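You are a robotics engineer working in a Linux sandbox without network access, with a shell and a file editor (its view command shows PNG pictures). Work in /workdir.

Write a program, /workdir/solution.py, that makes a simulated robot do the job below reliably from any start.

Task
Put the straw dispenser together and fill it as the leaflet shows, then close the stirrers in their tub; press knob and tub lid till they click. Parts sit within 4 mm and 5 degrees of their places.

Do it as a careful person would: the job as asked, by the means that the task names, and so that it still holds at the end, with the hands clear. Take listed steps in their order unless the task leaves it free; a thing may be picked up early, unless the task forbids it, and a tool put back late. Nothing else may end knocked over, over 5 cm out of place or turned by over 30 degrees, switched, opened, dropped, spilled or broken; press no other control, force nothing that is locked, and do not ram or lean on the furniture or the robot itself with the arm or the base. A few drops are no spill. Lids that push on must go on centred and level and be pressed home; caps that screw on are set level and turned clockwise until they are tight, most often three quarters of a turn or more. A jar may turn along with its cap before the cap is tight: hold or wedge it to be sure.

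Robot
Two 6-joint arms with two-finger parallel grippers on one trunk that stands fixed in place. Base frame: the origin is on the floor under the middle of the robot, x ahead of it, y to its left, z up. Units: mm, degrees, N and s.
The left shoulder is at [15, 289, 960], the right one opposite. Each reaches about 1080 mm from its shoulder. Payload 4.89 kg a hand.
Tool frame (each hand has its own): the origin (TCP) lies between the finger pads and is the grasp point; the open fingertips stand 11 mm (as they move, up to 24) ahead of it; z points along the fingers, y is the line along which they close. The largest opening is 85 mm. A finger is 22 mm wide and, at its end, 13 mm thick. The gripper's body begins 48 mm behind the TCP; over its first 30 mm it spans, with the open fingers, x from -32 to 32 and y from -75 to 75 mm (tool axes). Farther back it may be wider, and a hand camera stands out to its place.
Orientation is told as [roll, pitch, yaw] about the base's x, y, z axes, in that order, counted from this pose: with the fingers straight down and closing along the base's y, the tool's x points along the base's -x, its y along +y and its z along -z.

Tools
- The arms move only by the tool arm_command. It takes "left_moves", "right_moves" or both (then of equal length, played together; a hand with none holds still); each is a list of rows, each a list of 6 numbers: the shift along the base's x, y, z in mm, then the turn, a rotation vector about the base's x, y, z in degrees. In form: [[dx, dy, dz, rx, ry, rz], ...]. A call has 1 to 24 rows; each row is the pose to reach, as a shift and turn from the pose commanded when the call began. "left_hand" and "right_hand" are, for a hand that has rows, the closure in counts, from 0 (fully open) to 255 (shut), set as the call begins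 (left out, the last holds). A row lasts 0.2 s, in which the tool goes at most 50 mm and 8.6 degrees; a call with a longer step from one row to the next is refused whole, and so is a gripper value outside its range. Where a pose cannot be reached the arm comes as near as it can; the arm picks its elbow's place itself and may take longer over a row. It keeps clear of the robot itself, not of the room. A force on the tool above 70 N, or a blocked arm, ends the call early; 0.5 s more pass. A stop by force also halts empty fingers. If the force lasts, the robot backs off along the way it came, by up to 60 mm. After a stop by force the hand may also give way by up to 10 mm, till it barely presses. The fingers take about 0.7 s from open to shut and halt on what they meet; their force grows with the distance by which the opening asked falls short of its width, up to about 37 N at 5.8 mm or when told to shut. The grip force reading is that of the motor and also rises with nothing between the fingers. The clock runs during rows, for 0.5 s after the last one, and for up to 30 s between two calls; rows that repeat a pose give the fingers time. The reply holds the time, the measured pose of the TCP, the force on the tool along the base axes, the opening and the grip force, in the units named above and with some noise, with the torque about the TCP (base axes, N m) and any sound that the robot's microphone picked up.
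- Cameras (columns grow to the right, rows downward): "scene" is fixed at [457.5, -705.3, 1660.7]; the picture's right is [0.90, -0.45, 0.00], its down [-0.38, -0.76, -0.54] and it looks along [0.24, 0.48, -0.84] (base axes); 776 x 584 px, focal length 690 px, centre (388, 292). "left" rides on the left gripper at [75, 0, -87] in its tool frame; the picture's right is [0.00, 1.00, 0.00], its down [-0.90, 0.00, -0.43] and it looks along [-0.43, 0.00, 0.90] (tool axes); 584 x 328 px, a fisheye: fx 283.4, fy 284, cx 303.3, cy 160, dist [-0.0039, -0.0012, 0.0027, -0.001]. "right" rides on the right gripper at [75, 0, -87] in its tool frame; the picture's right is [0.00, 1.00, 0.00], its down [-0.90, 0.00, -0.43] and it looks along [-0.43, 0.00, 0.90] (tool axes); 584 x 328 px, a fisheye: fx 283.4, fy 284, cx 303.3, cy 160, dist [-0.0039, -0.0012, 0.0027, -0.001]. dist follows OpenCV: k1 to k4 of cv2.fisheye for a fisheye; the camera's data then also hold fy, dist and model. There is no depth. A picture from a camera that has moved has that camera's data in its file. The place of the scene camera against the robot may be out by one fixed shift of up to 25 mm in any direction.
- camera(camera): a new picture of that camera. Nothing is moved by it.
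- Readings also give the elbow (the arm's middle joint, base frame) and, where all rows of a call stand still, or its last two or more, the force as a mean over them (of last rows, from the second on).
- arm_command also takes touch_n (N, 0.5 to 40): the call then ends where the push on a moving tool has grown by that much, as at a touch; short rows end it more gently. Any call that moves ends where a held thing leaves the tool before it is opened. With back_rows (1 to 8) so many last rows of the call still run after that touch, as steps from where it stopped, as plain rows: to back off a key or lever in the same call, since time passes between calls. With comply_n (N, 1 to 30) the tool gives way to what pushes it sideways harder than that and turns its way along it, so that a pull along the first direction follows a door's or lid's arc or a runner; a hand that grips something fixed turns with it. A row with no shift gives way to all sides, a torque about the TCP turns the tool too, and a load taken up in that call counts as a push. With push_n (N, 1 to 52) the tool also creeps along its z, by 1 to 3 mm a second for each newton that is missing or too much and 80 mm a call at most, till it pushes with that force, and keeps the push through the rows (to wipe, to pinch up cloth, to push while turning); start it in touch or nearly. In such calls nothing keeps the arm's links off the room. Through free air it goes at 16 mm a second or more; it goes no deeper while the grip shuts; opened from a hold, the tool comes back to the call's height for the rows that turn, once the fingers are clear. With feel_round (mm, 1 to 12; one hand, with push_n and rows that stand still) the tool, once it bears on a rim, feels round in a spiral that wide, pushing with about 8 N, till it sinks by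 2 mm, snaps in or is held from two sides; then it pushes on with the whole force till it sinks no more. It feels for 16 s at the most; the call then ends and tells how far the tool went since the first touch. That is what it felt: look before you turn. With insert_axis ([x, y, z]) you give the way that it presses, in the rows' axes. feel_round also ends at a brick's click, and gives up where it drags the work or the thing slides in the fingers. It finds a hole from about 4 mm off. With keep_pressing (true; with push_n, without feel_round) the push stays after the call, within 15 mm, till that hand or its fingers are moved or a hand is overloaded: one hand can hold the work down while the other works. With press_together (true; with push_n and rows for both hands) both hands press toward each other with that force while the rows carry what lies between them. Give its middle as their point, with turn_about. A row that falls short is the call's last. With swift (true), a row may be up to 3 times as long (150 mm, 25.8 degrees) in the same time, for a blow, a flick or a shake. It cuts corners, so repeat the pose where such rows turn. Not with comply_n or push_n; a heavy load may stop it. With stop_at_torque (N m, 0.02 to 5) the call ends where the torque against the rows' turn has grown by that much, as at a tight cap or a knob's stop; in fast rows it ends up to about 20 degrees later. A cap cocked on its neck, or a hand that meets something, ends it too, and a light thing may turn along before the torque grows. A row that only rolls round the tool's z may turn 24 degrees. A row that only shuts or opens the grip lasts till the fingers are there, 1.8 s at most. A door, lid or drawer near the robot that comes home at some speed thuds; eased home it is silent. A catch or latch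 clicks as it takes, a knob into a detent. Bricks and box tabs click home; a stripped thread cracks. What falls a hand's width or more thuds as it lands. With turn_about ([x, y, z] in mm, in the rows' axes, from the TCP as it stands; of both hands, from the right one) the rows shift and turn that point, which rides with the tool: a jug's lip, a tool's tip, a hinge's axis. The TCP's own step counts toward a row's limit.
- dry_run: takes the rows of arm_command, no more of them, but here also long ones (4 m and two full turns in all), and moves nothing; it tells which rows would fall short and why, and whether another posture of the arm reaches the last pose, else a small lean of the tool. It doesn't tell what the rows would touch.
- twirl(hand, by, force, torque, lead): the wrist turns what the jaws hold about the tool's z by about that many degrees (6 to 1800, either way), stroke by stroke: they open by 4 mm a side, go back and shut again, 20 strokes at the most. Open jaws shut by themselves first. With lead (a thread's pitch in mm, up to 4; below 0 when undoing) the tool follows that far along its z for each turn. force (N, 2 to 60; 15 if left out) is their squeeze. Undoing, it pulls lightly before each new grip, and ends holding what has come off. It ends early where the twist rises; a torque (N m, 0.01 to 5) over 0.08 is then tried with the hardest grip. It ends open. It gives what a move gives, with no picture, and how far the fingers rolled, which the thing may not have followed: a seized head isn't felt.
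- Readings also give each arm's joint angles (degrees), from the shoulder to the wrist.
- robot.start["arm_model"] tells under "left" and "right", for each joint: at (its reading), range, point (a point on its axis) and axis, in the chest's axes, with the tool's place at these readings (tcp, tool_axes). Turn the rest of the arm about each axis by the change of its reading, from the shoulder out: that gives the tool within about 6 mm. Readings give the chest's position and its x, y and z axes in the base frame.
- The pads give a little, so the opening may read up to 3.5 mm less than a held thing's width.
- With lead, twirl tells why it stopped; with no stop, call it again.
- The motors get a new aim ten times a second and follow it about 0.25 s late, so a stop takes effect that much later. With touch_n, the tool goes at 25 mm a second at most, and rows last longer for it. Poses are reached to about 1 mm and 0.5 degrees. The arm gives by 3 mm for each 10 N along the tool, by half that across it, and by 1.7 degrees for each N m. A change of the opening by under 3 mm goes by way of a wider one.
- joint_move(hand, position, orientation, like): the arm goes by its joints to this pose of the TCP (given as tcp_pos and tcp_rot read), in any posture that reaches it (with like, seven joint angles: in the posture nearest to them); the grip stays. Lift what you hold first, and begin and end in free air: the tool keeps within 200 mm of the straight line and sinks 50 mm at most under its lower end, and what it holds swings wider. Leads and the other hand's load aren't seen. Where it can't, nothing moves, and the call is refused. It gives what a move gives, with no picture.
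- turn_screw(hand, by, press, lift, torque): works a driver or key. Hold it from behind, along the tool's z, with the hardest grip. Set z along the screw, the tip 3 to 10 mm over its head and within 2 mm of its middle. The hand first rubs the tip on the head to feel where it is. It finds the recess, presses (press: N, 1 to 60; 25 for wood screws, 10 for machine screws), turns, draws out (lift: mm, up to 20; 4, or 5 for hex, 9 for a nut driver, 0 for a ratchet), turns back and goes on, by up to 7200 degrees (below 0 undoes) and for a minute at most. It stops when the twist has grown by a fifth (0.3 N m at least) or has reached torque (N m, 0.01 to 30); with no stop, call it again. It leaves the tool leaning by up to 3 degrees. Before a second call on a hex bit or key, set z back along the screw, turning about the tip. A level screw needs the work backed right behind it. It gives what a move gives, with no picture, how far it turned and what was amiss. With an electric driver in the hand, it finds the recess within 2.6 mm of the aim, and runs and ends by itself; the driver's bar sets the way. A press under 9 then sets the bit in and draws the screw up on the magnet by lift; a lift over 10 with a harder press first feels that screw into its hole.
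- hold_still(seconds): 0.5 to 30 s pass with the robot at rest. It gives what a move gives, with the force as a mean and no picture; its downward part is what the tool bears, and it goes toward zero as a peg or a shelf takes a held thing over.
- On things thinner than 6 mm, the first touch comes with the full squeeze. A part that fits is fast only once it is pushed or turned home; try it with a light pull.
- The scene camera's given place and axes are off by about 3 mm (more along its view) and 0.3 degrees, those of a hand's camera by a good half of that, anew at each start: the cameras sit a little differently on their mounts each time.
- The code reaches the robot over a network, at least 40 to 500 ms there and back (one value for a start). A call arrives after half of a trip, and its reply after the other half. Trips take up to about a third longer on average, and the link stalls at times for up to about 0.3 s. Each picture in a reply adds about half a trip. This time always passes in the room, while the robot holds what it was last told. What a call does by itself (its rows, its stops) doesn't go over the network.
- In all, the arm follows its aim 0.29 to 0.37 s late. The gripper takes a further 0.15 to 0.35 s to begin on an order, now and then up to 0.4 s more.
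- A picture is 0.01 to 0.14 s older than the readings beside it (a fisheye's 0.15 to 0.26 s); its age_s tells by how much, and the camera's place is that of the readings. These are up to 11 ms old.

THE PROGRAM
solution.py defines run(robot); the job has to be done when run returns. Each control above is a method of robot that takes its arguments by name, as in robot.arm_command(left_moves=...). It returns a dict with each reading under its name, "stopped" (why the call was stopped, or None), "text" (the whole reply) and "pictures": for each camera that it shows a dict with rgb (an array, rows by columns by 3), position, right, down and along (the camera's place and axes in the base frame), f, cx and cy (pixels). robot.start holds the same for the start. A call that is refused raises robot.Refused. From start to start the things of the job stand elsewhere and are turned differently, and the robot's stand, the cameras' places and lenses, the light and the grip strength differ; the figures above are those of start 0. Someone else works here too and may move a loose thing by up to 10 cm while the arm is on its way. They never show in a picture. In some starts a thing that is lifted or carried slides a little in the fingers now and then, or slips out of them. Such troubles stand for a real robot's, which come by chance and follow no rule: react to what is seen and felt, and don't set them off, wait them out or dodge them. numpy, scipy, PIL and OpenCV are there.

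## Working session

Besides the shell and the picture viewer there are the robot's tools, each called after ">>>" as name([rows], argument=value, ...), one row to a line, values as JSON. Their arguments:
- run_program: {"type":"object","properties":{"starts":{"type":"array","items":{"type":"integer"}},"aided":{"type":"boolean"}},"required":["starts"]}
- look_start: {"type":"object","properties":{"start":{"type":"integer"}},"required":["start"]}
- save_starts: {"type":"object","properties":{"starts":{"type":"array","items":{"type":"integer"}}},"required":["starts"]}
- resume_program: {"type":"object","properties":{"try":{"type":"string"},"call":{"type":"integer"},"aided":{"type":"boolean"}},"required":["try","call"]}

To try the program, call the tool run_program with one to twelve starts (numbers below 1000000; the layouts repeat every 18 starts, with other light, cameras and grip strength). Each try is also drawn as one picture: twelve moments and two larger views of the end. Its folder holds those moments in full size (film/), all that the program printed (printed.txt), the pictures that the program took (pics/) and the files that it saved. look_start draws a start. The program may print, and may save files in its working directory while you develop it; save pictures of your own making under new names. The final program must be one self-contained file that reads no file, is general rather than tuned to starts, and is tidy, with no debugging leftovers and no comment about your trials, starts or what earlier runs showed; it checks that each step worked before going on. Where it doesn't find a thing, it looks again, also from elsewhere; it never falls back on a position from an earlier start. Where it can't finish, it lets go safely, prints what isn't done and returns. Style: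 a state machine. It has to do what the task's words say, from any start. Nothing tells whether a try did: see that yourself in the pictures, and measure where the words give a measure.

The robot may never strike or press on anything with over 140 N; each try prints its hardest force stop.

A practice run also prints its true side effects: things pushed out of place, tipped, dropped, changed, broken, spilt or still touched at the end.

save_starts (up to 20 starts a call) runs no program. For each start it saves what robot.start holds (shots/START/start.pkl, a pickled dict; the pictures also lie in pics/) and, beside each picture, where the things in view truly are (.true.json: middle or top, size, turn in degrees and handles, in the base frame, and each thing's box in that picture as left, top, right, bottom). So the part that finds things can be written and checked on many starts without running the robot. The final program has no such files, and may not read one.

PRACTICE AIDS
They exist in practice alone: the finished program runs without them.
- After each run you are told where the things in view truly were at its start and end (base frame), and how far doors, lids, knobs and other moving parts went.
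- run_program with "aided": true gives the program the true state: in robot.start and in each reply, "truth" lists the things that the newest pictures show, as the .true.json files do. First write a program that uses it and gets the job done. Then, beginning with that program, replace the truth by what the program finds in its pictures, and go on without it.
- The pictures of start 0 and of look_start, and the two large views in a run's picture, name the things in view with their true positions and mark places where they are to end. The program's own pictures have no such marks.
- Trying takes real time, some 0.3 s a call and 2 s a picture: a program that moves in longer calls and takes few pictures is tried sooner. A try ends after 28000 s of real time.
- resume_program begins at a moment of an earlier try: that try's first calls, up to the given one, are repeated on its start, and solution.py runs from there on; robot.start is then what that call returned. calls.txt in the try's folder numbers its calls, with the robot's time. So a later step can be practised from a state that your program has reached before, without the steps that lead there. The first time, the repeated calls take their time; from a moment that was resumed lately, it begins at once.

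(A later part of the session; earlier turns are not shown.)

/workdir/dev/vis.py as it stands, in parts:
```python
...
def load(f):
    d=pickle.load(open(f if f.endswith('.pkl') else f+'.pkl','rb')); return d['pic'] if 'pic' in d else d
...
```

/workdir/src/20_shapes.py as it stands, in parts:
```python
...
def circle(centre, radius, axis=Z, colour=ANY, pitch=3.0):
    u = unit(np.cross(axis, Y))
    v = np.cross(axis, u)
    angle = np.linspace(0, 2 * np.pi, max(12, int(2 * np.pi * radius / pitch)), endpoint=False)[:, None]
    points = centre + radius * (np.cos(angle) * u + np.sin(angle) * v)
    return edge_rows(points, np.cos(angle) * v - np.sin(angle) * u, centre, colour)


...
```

```bash
cd /workdir && cat dev/base.py dev/lib.py dev/build.sh dev/mont.py dev/vis.py; head -c 6000 v/truth.txt
```

```text
import numpy as np, cv2, pickle, time
from scipy.spatial.transform import Rotation as Rot
R0=np.diag([-1.,1,-1])
def rpy2R(r): return Rot.from_euler('xyz',r,degrees=True).as_matrix()@R0
def R2rpy(R): return Rot.from_matrix(R@R0).as_euler('xyz',degrees=True)
def rv(v): return Rot.from_rotvec(np.asarray(v,float),degrees=True).as_matrix()
def Rz(a): return rv([0,0,a])
def vec(R): return Rot.from_matrix(R).as_rotvec(degrees=True)
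def unit(v): v=np.asarray(v,float); return v/np.linalg.norm(v)
CAMP=np.array([75,0,-87.]); CAMR=np.array([[0,1,0],[-0.903,0,-0.4297],[-0.4297,0,0.903]]).T
def lookpose(eye,target,down):
    a=unit(np.array(target,float)-eye); d=np.array(down,float); d=unit(d-a*(a@d)); r=np.cross(d,a)
    R=np.stack([r,d,a],1)@CAMR.T
    u,_,vt=np.linalg.svd(R); R=u@vt
    return np.array(eye,float)-R@CAMP,R
class Bot:
    def __init__(s,robot):
        s.r=robot; s.last=robot.start
        s.p={h:np.array(s.last[h+'_tcp_pos'],float) for h in('left','right')}
        s.R={h:rpy2R(s.last[h+'_tcp_rot']) for h in('left','right')}
        s.n=0
    def meas(s,h): return np.array(s.last[h+'_tcp_pos'],float),rpy2R(s.last[h+'_tcp_rot'])
    def sync(s,h): s.p[h],s.R[h]=s.meas(h)
    def move(s,h,p=None,R=None,step=45,rstep=8,grip=None,hold=0,**kw):
        p=s.p[h] if p is None else np.array(p,float); R=s.R[h] if R is None else R
        while True:
            d=p-s.p[h]; w=vec(R@s.R[h].T)
            n=max(1,int(np.ceil(max(np.linalg.norm(d)/step,np.linalg.norm(w)/rstep))))
            m=min(n,24-hold)
            rows=[[float(x) for x in np.r_[d,w]*(i+1)/n] for i in range(m)]
            if m==n: rows+= [rows[-1]]*hold
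            a={h+'_moves':rows}
            if grip is not None: a[h+'_hand']=int(grip)
            s.last=s.r.arm_command(**a,**kw)
            s.p[h]=s.p[h]+d*m/n; s.R[h]=rv(w*m/n)@s.R[h]
            if s.last['stopped']:
                print('STOP',s.last['stopped'][:90]); s.sync(h); return s.last
            if m==n: break
        mp,mR=s.meas(h)
        e=np.linalg.norm(mp-p); er=np.linalg.norm(vec(mR@R.T))
        if e>8 or er>2: print('off',h,np.round(mp-p,1),round(er,1),[l for l in s.last['text'].split('\n') if 'short' in l])
        return s.last
    def pic(s,c,name=None):
        r=s.r.camera(camera=c); P=r['pictures'][c]
        if name:
            pickle.dump({'pic':P,'truth':r.get('truth'),'reply':{k:v for k,v in r.items() if k!='pictures'}},open(name+'.pkl','wb'))
            cv2.imwrite(name+'.png',P['rgb'][...,::-1])
        return P
LIM=np.array([[-170,170],[-95,112],[2,164],[-66,273],[-170,170],[-175,175]],float)
def ik(h,p,R):
    M=np.diag([1,-1.,1]) if h=='left' else np.eye(3)
    z=M@R[:,2]; x=M@R[:,0]; W=M@np.asarray(p,float)-242*z-[60,-420,960]
    rho=np.hypot(W[0],W[1])
    if rho<140: return None
    q1=np.arctan2(W[1],W[0])-np.arcsin(134/rho)
    ex=np.array([np.cos(q1),np.sin(q1),0]); ey=np.array([-np.sin(q1),np.cos(q1),0])
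    a=np.cross(z,ey); s=np.linalg.norm(a)
    if s<1e-3: return None
    a/=s; V=W-100*a; r,hh=V@ex,V[2]
    c=(r*r+hh*hh-425**2-392**2)/(2*425*392)
    if abs(c)>1: return None
    e=np.arccos(c); q2=np.arctan2(r,hh)-np.arctan2(392*np.sin(e),425+392*np.cos(e))
    q5=q2+e+np.arctan2(a[2],a@ex)
    q6=np.arccos(z@ey)
    q7=np.arctan2(np.cross(-a,x)@z,-a@x)
    return np.degrees([q1,q2,e,q5,q6,q7])
def ok(h,p,R,m=3):
    q=ik(h,p,R)
    return q is not None and (q>LIM[:,0]+m).all() and (q<LIM[:,1]-m).all() and q[2]>15
KNOWN=('tcp_pos','tcp_rot','ft_force','wrist_torque','opening','finger_force','joint angles','elbow','chest','joints allow')
def brief(r,h):
    ex=[l for l in r['text'].split('\n') if not any(k in l for k in KNOWN) and not l.startswith(('left' if h=='right' else 'right')+'_mean') and not l.startswith('truth')]
    return f"{r[h+'_tcp_pos']} {r[h+'_tcp_rot']} F{r[h+'_ft_force']} M{r[h+'_wrist_torque']} o{r[h+'_opening']} g{r[h+'_finger_force']} {ex}"
import glob,pickle,json,sys,os
exec(''.join(open(f).read() for f in sorted(glob.glob('/workdir/src/*.py'))))
np.set_printoptions(precision=2,suppress=True,linewidth=170)
CAM=shift(75,0,-87); CAM[:3,:3]=np.array([[0,1,0],[-0.903,0,-0.4297],[-0.4297,0,0.903]]).T
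def oldview(f,lens,opening=85):
    P=pickle.load(open(f+'.pkl','rb'))['pic']; G=shift(*P['position']); G[:3,:3]=np.c_[P['right'],P['down'],P['along']]
    return View(P,lens,G@inv(CAM),opening)
def draw(view,items,scale=1.5,blockers=()):
    im=np.clip(view.image[...,::-1]*0.8,0,1)**0.7*255; im=im*(0.75+0.25*view.free[...,None]); im[...,0]+=20*(1-view.free)
    im=cv2.resize(np.clip(im,0,255).astype(np.uint8),None,fx=scale,fy=scale,interpolation=cv2.INTER_CUBIC)
    for sh,T in items:
        rows=view.edges(sh,T,blockers)
        if not len(rows): continue
        uv,n,d,s=match_edges(view,rows,1.5)
        for p,dd,ss in zip(uv,d,s): cv2.circle(im,(int(p[0]*scale*8-4),int(p[1]*scale*8-4)),7,(0,255,0) if ss>0 and abs(dd)<0.9 else (0,0,255),-1,cv2.LINE_AA,3)
    return np.ascontiguousarray(im[::-1,::-1])
def grid(ims,cols,out='/workdir/v/a.png'):
    H=max(i.shape[0] for i in ims); W=max(i.shape[1] for i in ims); M=np.zeros((H*(-(-len(ims)//cols)),W*cols,3),np.uint8)
    for k,i in enumerate(ims): M[k//cols*H:k//cols*H+i.shape[0],k%cols*W:k%cols*W+i.shape[1]]=i
    cv2.imwrite(out,M)
def fmt(T):
    e=Rotation.from_matrix(T[:3,:3]).as_euler('xyz',degrees=True); return '[%.1f %.1f %.1f|%.1f %.1f %.1f]'%(*T[:3,3],*e)
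#!/bin/bash
# build.sh [extra files]: src/* plus extras -> solution.py
cd /workdir; cat src/*.py "$@" > solution.py; python3 -m py_compile solution.py && wc -l solution.py
import sys,cv2,numpy as np
# mont.py out cols scale rot files...
out=sys.argv[1]; cols=int(sys.argv[2]); sc=float(sys.argv[3]); opt=sys.argv[4]; fs=sys.argv[5:]
ims=[]
for f in fs:
    im=cv2.imread(f)
    if 'r' in opt: im=im[::-1,::-1]
    if 'g' in opt: im=(255*(im/255.)**0.6).astype(np.uint8)
    im=cv2.resize(im,None,fx=sc,fy=sc,interpolation=cv2.INTER_CUBIC if sc>1 else cv2.INTER_AREA)
    cv2.putText(im,'/'.join(f.split('/')[-2:])[:-4],(5,15),0,0.5,(0,255,255),1); ims.append(im)
H=max(i.shape[0] for i in ims); W=max(i.shape[1] for i in ims); rows=-(-len(ims)//cols)
M=np.zeros((H*rows,W*cols,3),np.uint8)
for k,i in enumerate(ims): M[k//cols*H:k//cols*H+i.shape[0],k%cols*W:k%cols*W+i.shape[1]]=i
cv2.imwrite(out,M)
import sys; sys.path.insert(0,'/workdir/dev')
from base import *
np.set_printoptions(precision=1,suppress=True,linewidth=170)
def load(f):
    d=pickle.load(open(f if f.endswith('.pkl') else f+'.pkl','rb')); return d['pic'] if 'pic' in d else d
def proj(P,X):
    X=np.asarray(X,float)-P['position']; x=X@P['right']; y=X@P['down']; z=X@P['along']
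    if 'dist' in P:
        r=np.hypot(x,y)+1e-9; t=np.arctan2(r,z); k=P['dist']; t2=t*t
        s=t*(1+t2*(k[0]+t2*(k[1]+t2*(k[2]+t2*k[3]))))/r
        return np.stack([P['cx']+P['f']*x*s,P['cy']+P['fy']*y*s],-1)
    return np.stack([P['cx']+P['f']*x/z,P['cy']+P['f']*y/z],-1)
def ortho(P,o,u,v,ur,vr,s=4,grid=10,gam=0.7):
    U,V=np.meshgrid(np.arange(ur[0],ur[1],1/s),np.arange(vr[1],vr[0],-1/s))
    uv=(proj(P,np.array(o,float)+U[...,None]*np.array(u,float)+V[...,None]*np.array(v,float))-0.5).astype(np.float32)
    im=cv2.remap(np.ascontiguousarray(P['rgb'][...,::-1]),uv[...,0],uv[...,1],cv2.INTER_CUBIC)
    im=(255*(im/255.)**gam).astype(np.uint8)
    if grid:
      for a in range(int(np.ceil(ur[0]/grid))*grid,ur[1],grid):
        x=int((a-ur[0])*s)
        for bb in range(int(np.ceil(vr[0]/grid))*grid,vr[1],grid):
            y=int((vr[1]-bb)*s); cv2.drawMarker(im,(x,y),(0,0,255),cv2.MARKER_CROSS,5)
        if a%(2*grid)==0 or s>=5: cv2.putText(im,str(a),(x-10,10),0,0.4,(255,0,0),1)
      for bb in range(int(np.ceil(vr[0]/grid))*grid,vr[1],grid):
        cv2.putText(im,str(bb),(0,int((vr[1]-bb)*s)+4),0,0.4,(255,0,0),1)
    return im
def hcat(ims):
    H=max(i.shape[0] for i in ims); return np.hstack([np.pad(i,((0,H-i.shape[0]),(0,4),(0,0))) for i in ims])
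def vcat(ims):
    W=max(i.shape[1] for i in ims); return np.vstack([np.pad(i,((0,4),(0,W-i.shape[1]),(0,0))) for i in ims])
--- 0 [601.2, 92.5, 1056.6] [505.5, -319.6, 1061.8] [ 457.5 -705.3 1660.7] [-0.1, 0.1, 959.9]
   dispenser case [757.0, -228.0, 802.0] [330.0, 126.0, 125.0] 3.0 0 [740.0, 865.0]
   dispenser cover [928.0, 129.0, 771.0] [243.0, 92.0, 46.0] -172.0 4 [740.0, 801.0]
   dispenser window [778.0, 130.0, 790.0] [222.0, 6.0, 83.0] -89.0 0 [748.0, 831.0]
   grooved roller [817.0, -481.0, 766.0] [29.0, 30.0, 256.0] 4.0 90 [751.0, 782.0]
   jumbo straw [682.0, -491.0, 767.0] [10.0, 10.0, 197.0] -176.0 90 [761.0, 773.0]
   jumbo straw [713.0, -489.0, 767.0] [10.0, 10.0, 197.0] -176.0 90 [761.0, 773.0]
   jumbo straw [744.0, -486.0, 767.0] [10.0, 10.0, 197.0] -176.0 90 [761.0, 773.0]
   jumbo straw [775.0, -484.0, 767.0] [10.0, 10.0, 197.0] -176.0 90 [761.0, 773.0]
   roller knob [635.0, -494.0, 765.0] [30.0, 30.0, 24.0] 4.0 90 [747.0, 783.0]
   slim stirrer tub [665.0, 190.0, 807.0] [52.0, 52.0, 118.0] 92.0 0 [748.0, 866.0]
   slim tub lid [631.0, 13.0, 754.0] [59.0, 59.0, 12.0] -67.0 0 [748.0, 760.0]
   stirrer bundle [668.0, 128.0, 805.0] [24.0, 24.0, 114.0] -89.0 0 [748.0, 862.0]
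   straw parts board [766.0, -485.0, 753.0] [270.0, 320.0, 26.0] -86.0 0 [740.0, 766.0]
   straw trough [963.0, -456.0, 754.0] [208.0, 58.0, 17.0] 171.0 3 [740.0, 769.0]
   tub parts board [763.0, 130.0, 755.0] [270.0, 320.0, 30.0] -89.0 0 [740.0, 770.0]
--- 1 [705.7, 332.2, 1015.0] [667.5, -251.2, 1063.8] [ 491.3  117.1 1883.5] [-0.2, 0.0, 960.0]
   dispenser case [808.0, -19.0, 802.0] [330.0, 126.0, 125.0] 40.0 0 [740.0, 865.0]
   dispenser cover [928.0, 330.0, 771.0] [243.0, 92.0, 46.0] -83.0 0 [748.0, 794.0]
   dispenser window [839.0, 319.0, 790.0] [222.0, 6.0, 83.0] -83.0 0 [748.0, 831.0]
   grooved roller [865.0, -351.0, 766.0] [29.0, 30.0, 256.0] -2.0 90 [751.0, 782.0]
   jumbo straw [730.0, -347.0, 767.0] [10.0, 10.0, 197.0] 178.0 90 [761.0, 773.0]
   jumbo straw [761.0, -348.0, 767.0] [10.0, 10.0, 197.0] 178.0 90 [761.0, 773.0]
   jumbo straw [792.0, -349.0, 767.0] [10.0, 10.0, 197.0] 178.0 90 [761.0, 773.0]
   jumbo straw [823.0, -350.0, 767.0] [10.0, 10.0, 197.0] 178.0 90 [761.0, 773.0]
   roller knob [683.0, -346.0, 765.0] [30.0, 30.0, 24.0] -2.0 90 [747.0, 783.0]
   scrap tray [885.0, 560.0, 755.0] [140.0, 170.0, 30.0] -90.0 0 [740.0, 770.0]
   slim stirrer tub [740.0, 412.0, 807.0] [52.0, 52.0, 118.0] 20.0 0 [748.0, 866.0]
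   slim tub lid [702.0, 190.0, 754.0] [59.0, 59.0, 12.0] -178.0 0 [748.0, 760.0]
   stirrer bundle [729.0, 307.0, 805.0] [24.0, 24.0, 114.0] -83.0 0 [748.0, 862.0]
   straw parts board [814.0, -350.0, 753.0] [270.0, 320.0, 26.0] -92.0 0 [740.0, 766.0]
   straw trough [987.0, -363.0, 755.0] [208.0, 58.0, 17.0] 75.0 7 [740.0, 770.0]
   tub parts board [824.0, 318.0, 755.0] [270.0, 320.0, 30.0] -83.0 0 [740.0, 770.0]
--- 2 [555.7, 212.4, 1055.4] [676.6, -339.7, 1088.7] [ 459.2  358.8 1676. ] [-0.1, -0.0, 960.1]
   dispenser case [808.0, -69.0, 802.0] [330.0, 126.0, 125.0] 150.0 0 [740.0, 865.0]
   dispenser cover [934.0, 266.0, 771.0] [243.0, 92.0, 46.0] -87.0 0 [748.0, 794.0]
   dispenser window [844.0, 262.0, 790.0] [222.0, 6.0, 83.0] -87.0 0 [748.0, 831.0]
   grooved roller [884.0, -391.0, 766.0] [29.0, 30.0, 256.0] 0.0 90 [751.0, 782.0]
   jumbo straw [748.0, -390.0, 767.0] [10.0, 10.0, 197.0] 180.0 90 [761.0, 773.0]
   jumbo straw [779.0, -390.0, 767.0] [10.0, 10.0, 197.0] 180.0 90 [761.0, 773.0]
   jumbo straw [810.0, -391.0, 767.0] [10.0, 10.0, 197.0] 180.0 90 [761.0, 773.0]
   jumbo straw [841.0, -391.0, 767.0] [10.0, 10.0, 197.0] 180.0 90 [761.0, 773.0]
   roller knob [702.0, -390.0, 765.0] [30.0, 30.0, 24.0] 0.0 90 [747.0, 783.0]
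   slim stirrer tub [787.0, 241.0, 807.0] [52.0, 52.0, 118.0] 0.0 0 [748.0, 866.0]
   slim tub lid [661.0, 219.0, 752.0] [59.0, 59.0, 12.0] -164.0 12 [739.0, 765.0]
   stirrer bundle [734.0, 257.0, 805.0] [24.0, 24.0, 114.0] -87.0 0 [748.0, 862.0]
   straw parts board [833.0, -391.0, 753.0] [270.0, 320.0, 26.0] -90.0 0 [740.0, 766.0]
   straw trough [1033.0, -376.0, 754.0] [208.0, 58.0, 17.0] -171.0 3 [740.0, 769.0]
   tub parts board [829.0, 261.0, 755.0] [270.0, 320.0, 30.0] -87.0 0 [740.0, 770.0]
--- 3 [543.4, 137.3, 1106.8] [499.7, -254.1, 1082.3] [ 209.2 -676.1 1946.9] [0.1, 0.2, 959.9]
   dispenser case [770.0, -112.0, 802.0] [330.0, 126.0, 125.0] 158.0 0 [740.0, 865.0]
   dispenser cover [982.0, 257.0, 769.0] [243.0, 92.0, 46.0] -21.0 3 [740.0, 798.0]
   dispenser window [796.0, 242.0, 790.0] [222.0, 6.0, 83.0] -88.0 0 [748.0, 831.0]
   grooved roller [826.0, -395.0, 766.0] [29.0, 30.0, 256.0] 0.0 90 [751.0, 782.0]
   jumbo straw [691.0, -395.0, 767.0] [10.0, 10.0, 197.0] -180.0 90 [761.0, 773.0]
   jumbo straw [722.0, -395.0, 767.0] [10.0, 10.0, 197.0] -180.0 90 [761.0, 773.0]
   jumbo straw [753.0, -395.0, 767.0] [10.0, 10.0, 197.0] -180.0 90 [761.0, 773.0]
   jumbo straw [784.0, -395.0, 767.0] [10.0, 10.0, 197.0] -180.0 90 [761.0, 773.0]
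   roller knob [644.0, -395.0, 765.0] [30.0, 30.0, 24.0] 0.0 90 [747.0, 783.0]
   slim stirrer tub [713.0, 328.0, 807.0] [52.0, 52.0, 118.0] -54.0 0 [748.0, 866.0]
   slim tub lid [629.0, 309.0, 754.0] [59.0, 59.0, 12.0] -163.0 0 [748.0, 760.0]
   stirrer bundle [686.0, 239.0, 805.0] [24.0, 24.0, 114.0] -88.0 0 [748.0, 862.0]
   straw trough [897.0, -395.0, 756.0] [208.0, 58.0, 17.0] -90.0 0 [748.0, 765.0]
   tub parts board [781.0, 242.0, 755.0] [270.0, 320.0, 30.0] -88.0 0 [740.0, 770.0]
--- 4 [538.8, 154.6, 1093.5] [633.4, -443.3, 1031.0] [ 187.2 -148.5 1904.6] [-0.1, 0.0, 960.0]
   dispenser case [620.0, -68.0, 802.0] [330.0, 126.0, 125.0] -173.0 0 [740.0, 865.0]
   dispenser cover [787.0, 230.0, 771.0] [243.0, 92.0, 46.0] 128.0 4 [740.0, 802.0]
   dispenser window [640.0, 205.0, 790.0] [222.0, 6.0, 83.0] -90.0 0 [748.0, 831.0]
   grooved roller [681.0, -457.0, 766.0] [29.0, 30.0, 256.0] -1.0 90 [751.0, 782.0]
   jumbo straw [545.0, -454.0, 767.0] [10.0, 10.0, 197.0] 179.0 90 [761.0, 773.0]
   jumbo straw [576.0, -455.0, 767.0] [10.0, 10.0, 197.0] 179.0 90 [761.0, 773.0]
   jumbo straw [607.0, -456.0, 767.0] 
```

View /workdir/start0/pics/000_scene.png

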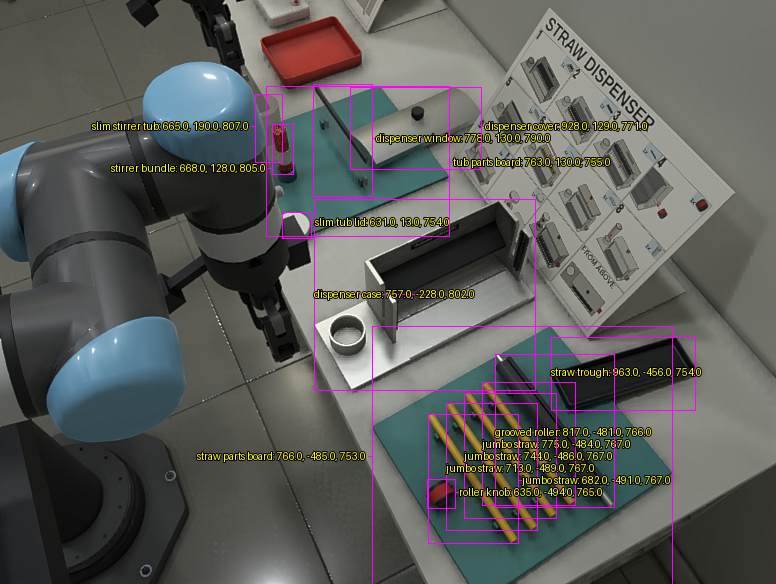

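```bash
cd /workdir && python3 dev/mont.py v/a.png 3 1 rg runs/004_start4/{top,topk,topr,ink,inr,outk,front,frontk,frontr}.png; ls runs/003_start13 runs/003_start13/pics runs/002_start0; python3 - <<'E'
import json,glob
for s in range(18):
    t=json.load(open(f'shots/{s}/pics/000_scene.true.json'))
    if s==0: print(json.dumps(t)[:1500])
E
```

```text
runs/002_start0:
calls.txt
film
film.png
leaf0.pkl
leaf0.png
pics
printed.txt
sc0.pkl
sc0.png
solution.py

runs/003_start13:
calls.txt
film
film.png
leaf0.pkl
leaf0.png
leaf1.pkl
leaf1.png
leaf2.pkl
leaf2.png
leaf3.pkl
leaf3.png
leaf4.pkl
leaf4.png
leaf5.pkl
leaf5.png
leaf6.pkl
leaf6.png
leaf7.pkl
leaf7.png
leaf8.pkl
leaf8.png
pics
printed.txt
solution.py

runs/003_start13/pics:
000_left.json
000_left.png
000_right.json
000_right.png
000_scene.json
000_scene.png
005_right.json
005_right.png
007_right.json
007_right.png
009_right.json
009_right.png
011_right.json
011_right.png
014_right.json
014_right.png
016_right.json
016_right.png
018_right.json
018_right.png
021_right.json
021_right.png
023_right.json
023_right.png
{"time_s": 0.0, "things": [{"name": "dispenser case", "centre": [757.0, -228.0, 802.0], "size": [330.0, 126.0, 125.0], "yaw": 3.0, "tilt": 0, "foot_top_z": [740.0, 865.0], "box": [314, 199, 535, 390]}, {"name": "jumbo straw", "centre": [775.0, -484.0, 767.0], "size": [10.0, 10.0, 197.0], "yaw": -176.0, "tilt": 90, "foot_top_z": [761.0, 773.0], "box": [482, 382, 575, 505]}, {"name": "jumbo straw", "centre": [744.0, -486.0, 767.0], "size": [10.0, 10.0, 197.0], "yaw": -176.0, "tilt": 90, "foot_top_z": [761.0, 773.0], "box": [464, 393, 556, 518]}, {"name": "jumbo straw", "centre": [713.0, -489.0, 767.0], "size": [10.0, 10.0, 197.0], "yaw": -176.0, "tilt": 90, "foot_top_z": [761.0, 773.0], "box": [446, 403, 537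, 530]}, {"name": "jumbo straw", "centre": [682.0, -491.0, 767.0], "size": [10.0, 10.0, 197.0], "yaw": -176.0, "tilt": 90, "foot_top_z": [761.0, 773.0], "box": [428, 414, 518, 543]}, {"name": "straw trough", "centre": [963.0, -456.0, 754.0], "size": [208.0, 58.0, 17.0], "yaw": 171.0, "tilt": 3, "foot_top_z": [740.0, 769.0], "box": [551, 337, 695, 410]}, {"name": "grooved roller", "centre": [817.0, -481.0, 766.0], "size": [29.0, 30.0, 256.0], "yaw": 4.0, "tilt": 90, "foot_top_z": [751.0, 782.0], "box": [495, 354, 614, 507]}, {"name": "dispenser window", "centre": [778.0, 130.0, 790.0], "size": [222.0, 6.0, 83.0], "yaw": -89.0, "tilt": 0, "foot_top_z": [748.0, 831.0], "box": [313, 84, 372, 196]}, {"name": "dispenser cover", "centre": [928.0, 129.0, 771.0], "size": [243.0, 92.0
```

View /workdir/v/a.png

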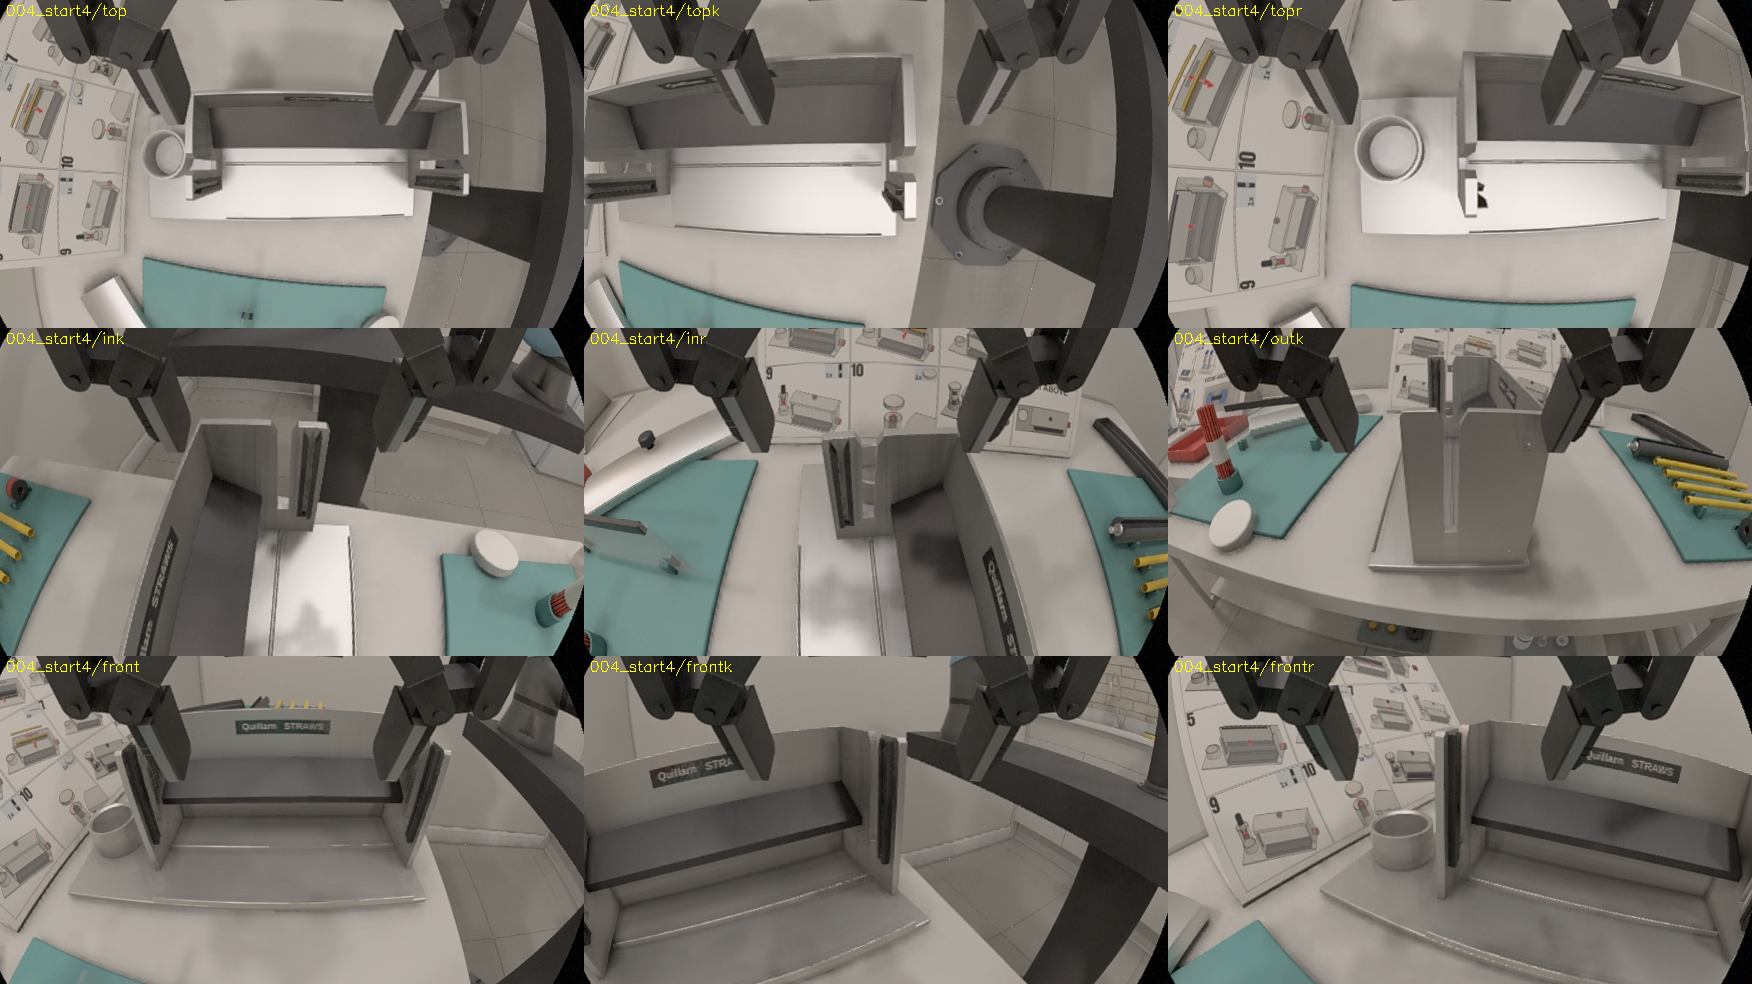

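```bash
cd /workdir && python3 dev/mont.py v/a.png 3 1 g runs/003_start13/leaf{0,1,2,3,4,5,6,7,8}.png; python3 dev/mont.py v/b.png 3 1 rg runs/005_start4/{ktop,kL,kR,rL,rR,rtop,rtopL,rtopR,ttop,tside,wside,wend,wtop,ctop,cend,tubtop,lid}.png; cat runs/008_start4/calls.txt | head -20; tail -c 1500 runs/008_start4/printed.txt
```

```text
1 2.4 s arm_command
2 4.9 s arm_command
3 6.8 s arm_command
4 9.8 s arm_command
5 12.8 s arm_command
6 13.0 s camera
7 13.3 s camera
8 19.0 s arm_command
9 19.2 s camera
10 22.3 s arm_command
11 25.6 s arm_command
12 27.3 s arm_command
13 27.5 s camera
[599.3, -124.8, 851.7] [0.1, -0.2, 6.8] F[0.6, -0.4, -0.3] M[0.01, 0.02, 0.03] o35.4 g0.1 ['t: 6.8', 'right_mean force: [0.28, 0.04, -0.12]']
[599.4, -126.5, 851.7] [-0.2, -0.2, 7.0] F[-0.2, -5.2, 1.3] M[-0.13, 0.02, 0.11] o4.2 g41.7 ['t: 9.8', 'right_mean force: [0.0, -4.19, 0.55]']
[602.1, -126.6, 889.8] [-0.1, 0.1, 7.0] F[-0.2, -0.9, -13.8] M[-0.47, 0.0, 0.02] o4.2 g42.2 ['t: 12.8', 'right_mean force: [-0.02, 0.41, -13.16]']
   T dispenser case [623.0, -68.0, 840.0] -173.0 1 [776.0, 903.0]
[657.4, -115.2, 889.3] [0.0, 0.1, 89.7] F[-0.2, 0.7, -13.8] M[-0.06, -0.43, -0.02] o4.2 g41.9 ['t: 19.0', 'right_mean force: [0.14, -0.12, -13.32]', 'heard: thud']
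   T dispenser case [602.0, -87.0, 839.0] -90.0 1 [775.0, 903.0]
[657.1, -115.4, 854.2] [0.3, -0.7, 90.1] F[3.1, -2.8, -2.7] M[0.25, -0.09, 0.0] o4.2 g41.5 ['t: 22.3', 'right_mean force: [2.28, -2.5, -3.67]']
[657.2, -115.5, 854.2] [0.5, -0.7, 90.1] F[0.0, 0.5, -0.3] M[-0.01, -0.01, 0.03] o34.7 g0.1 ['t: 25.6', 'right_mean force: [-0.12, -0.08, -1.3]']
   T dispenser case [601.0, -87.0, 805.0] -90.0 1 [740.0, 870.0]
```

View /workdir/v/a.png

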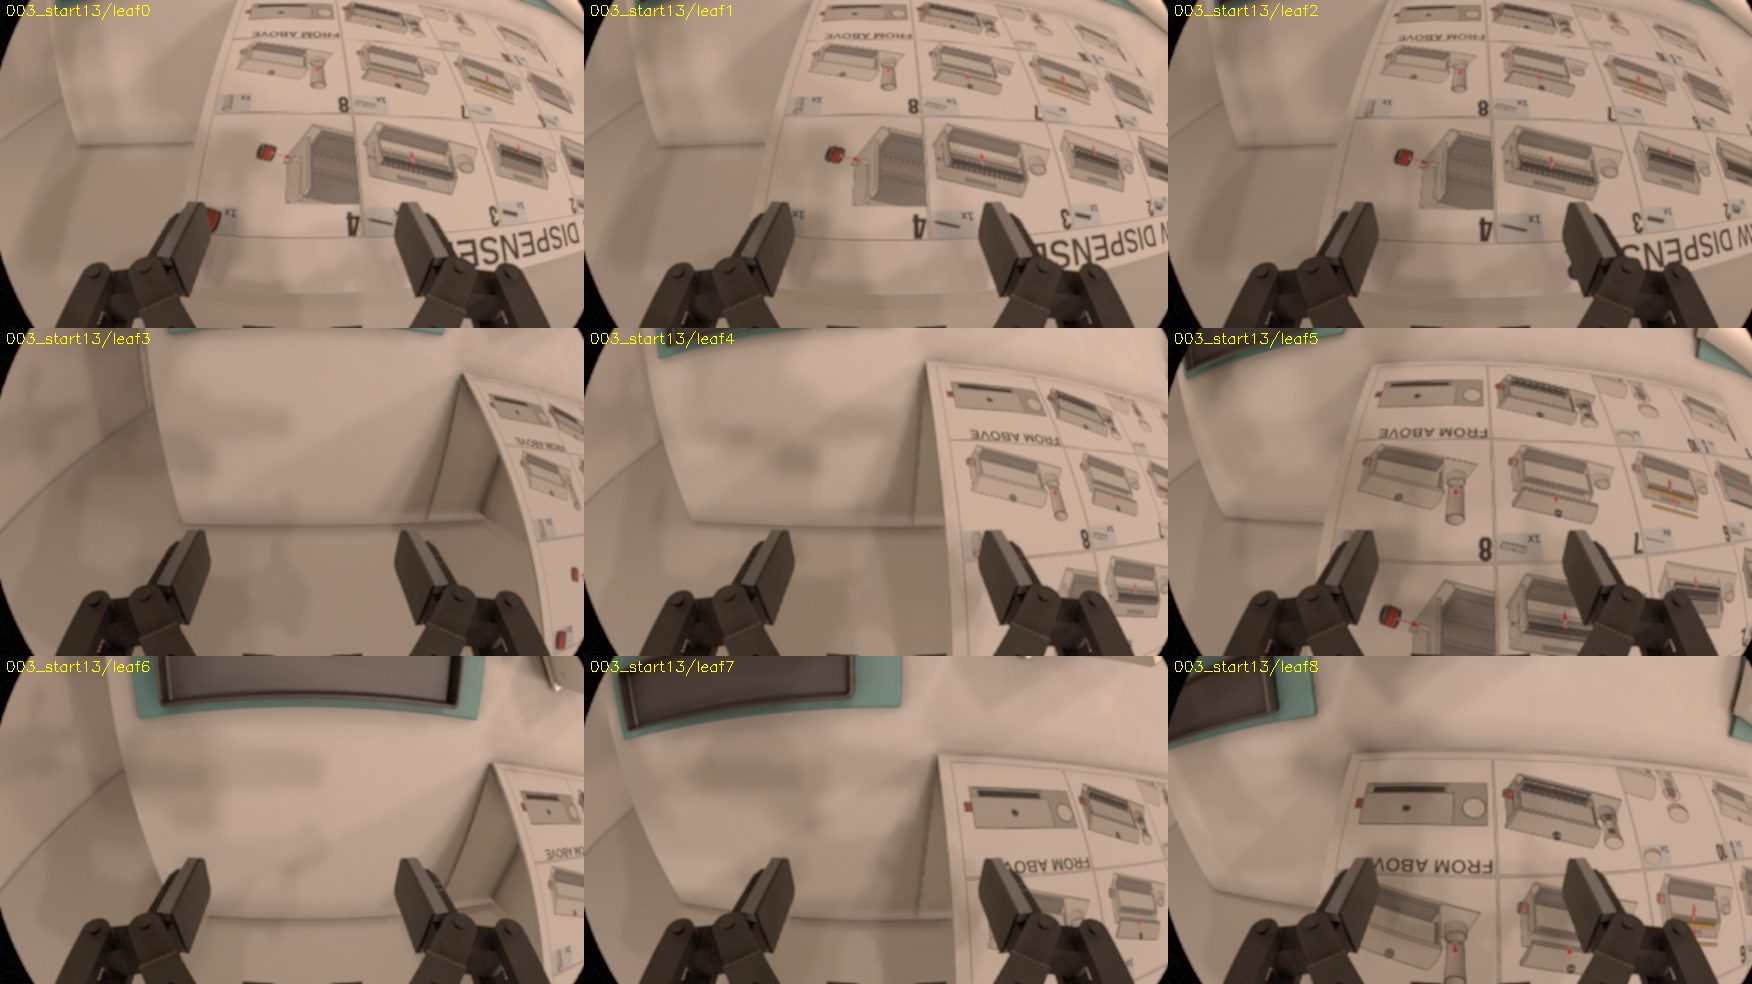

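View /workdir/v/b.png

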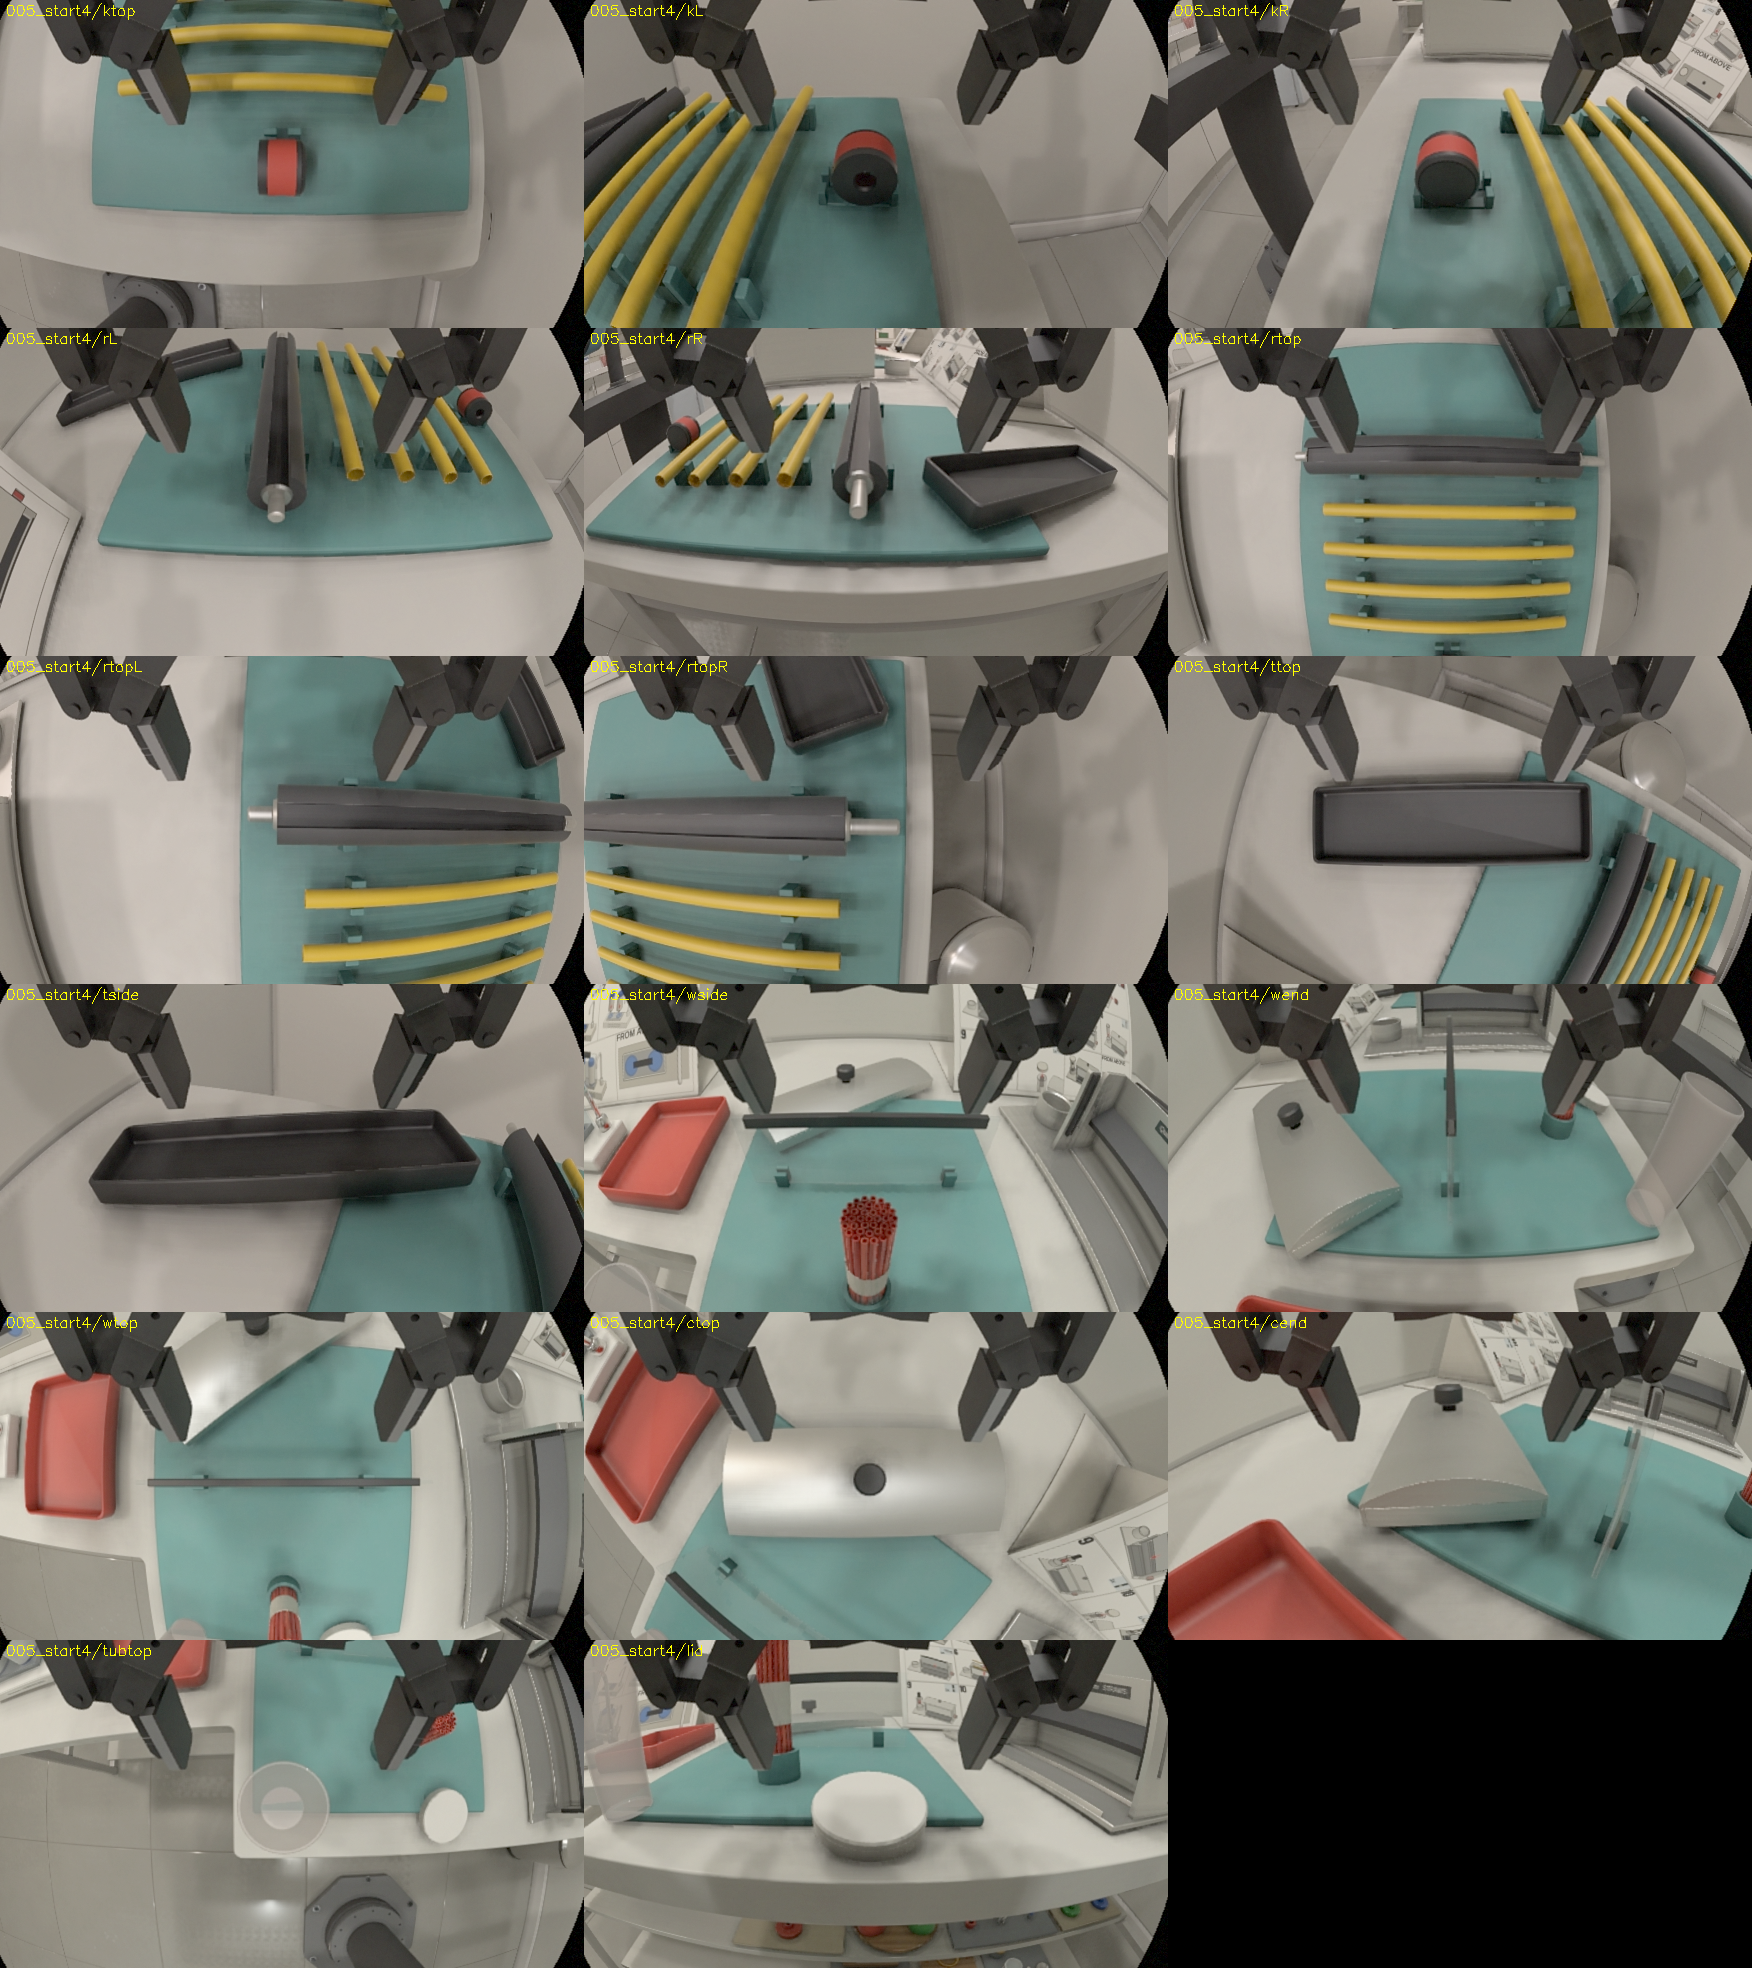

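```bash
cd /workdir && cat > dev/layouts.py <<'E'
import json,glob,numpy as np
def truth(s):
    out={}
    for c in('scene','left','right'):
        for t in json.load(open(f'/workdir/shots/{s}/pics/000_{c}.true.json'))['things']:
            k=t['name']
            if 'jumbo' in k: k+=str(int(t['centre'][0]))
            out[k]=t
    return out
if __name__=='__main__':
    import cv2
    ims=[]
    for s in range(18):
        T=truth(s); im=np.full((330,480,3),255,np.uint8)
        P=lambda p:(int(240-p[1]*0.35),int(330-(p[0]-350)*0.35))
        for k,t in T.items():
            sx,sy,sz=t['size']
            if t['tilt']>60: sy=sz
            a=np.radians(t['yaw']); R=np.array([[np.cos(a),-np.sin(a)],[np.sin(a),np.cos(a)]])
            pts=np.array([[-sx,-sy],[sx,-sy],[sx,sy],[-sx,sy]])/2@R.T+t['centre'][:2]
            col=(0,0,255) if 'case' in k else (160,160,0) if 'board' in k else (0,0,0)
            cv2.polylines(im,[np.array([P(p) for p in pts])],True,col,1)
            if 'case' in k: cv2.circle(im,P(R@[-129,13]+t['centre'][:2]),9,col,1)
        for y in(420,-420): cv2.circle(im,P((60,y)),int(900*.35),(200,200,200),1)
        cv2.putText(im,str(s),(5,20),0,.7,(255,0,0),2); ims.append(im)
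        print(s,[(k,t['centre'],t['size'],t['yaw'],t['tilt']) for k,t in T.items() if not any(w in k for w in('dispenser','straw','roller','tub','stirrer'))])
    ims+=[ims[0]*0]*2
    cv2.imwrite('/workdir/v/a.png',np.vstack([np.hstack(ims[i:i+4]) for i in range(0,20,4)]))
E
python3 dev/layouts.py
```

```text
0 []
1 [('scrap tray', [885.0, 560.0, 755.0], [140.0, 170.0, 30.0], -90.0, 0)]
2 []
3 []
4 []
5 []
6 []
7 []
8 [('scrap tray', [735.0, 560.0, 755.0], [140.0, 170.0, 30.0], -90.0, 0)]
9 []
10 []
11 []
12 []
13 []
14 []
15 []
16 []
17 []
```

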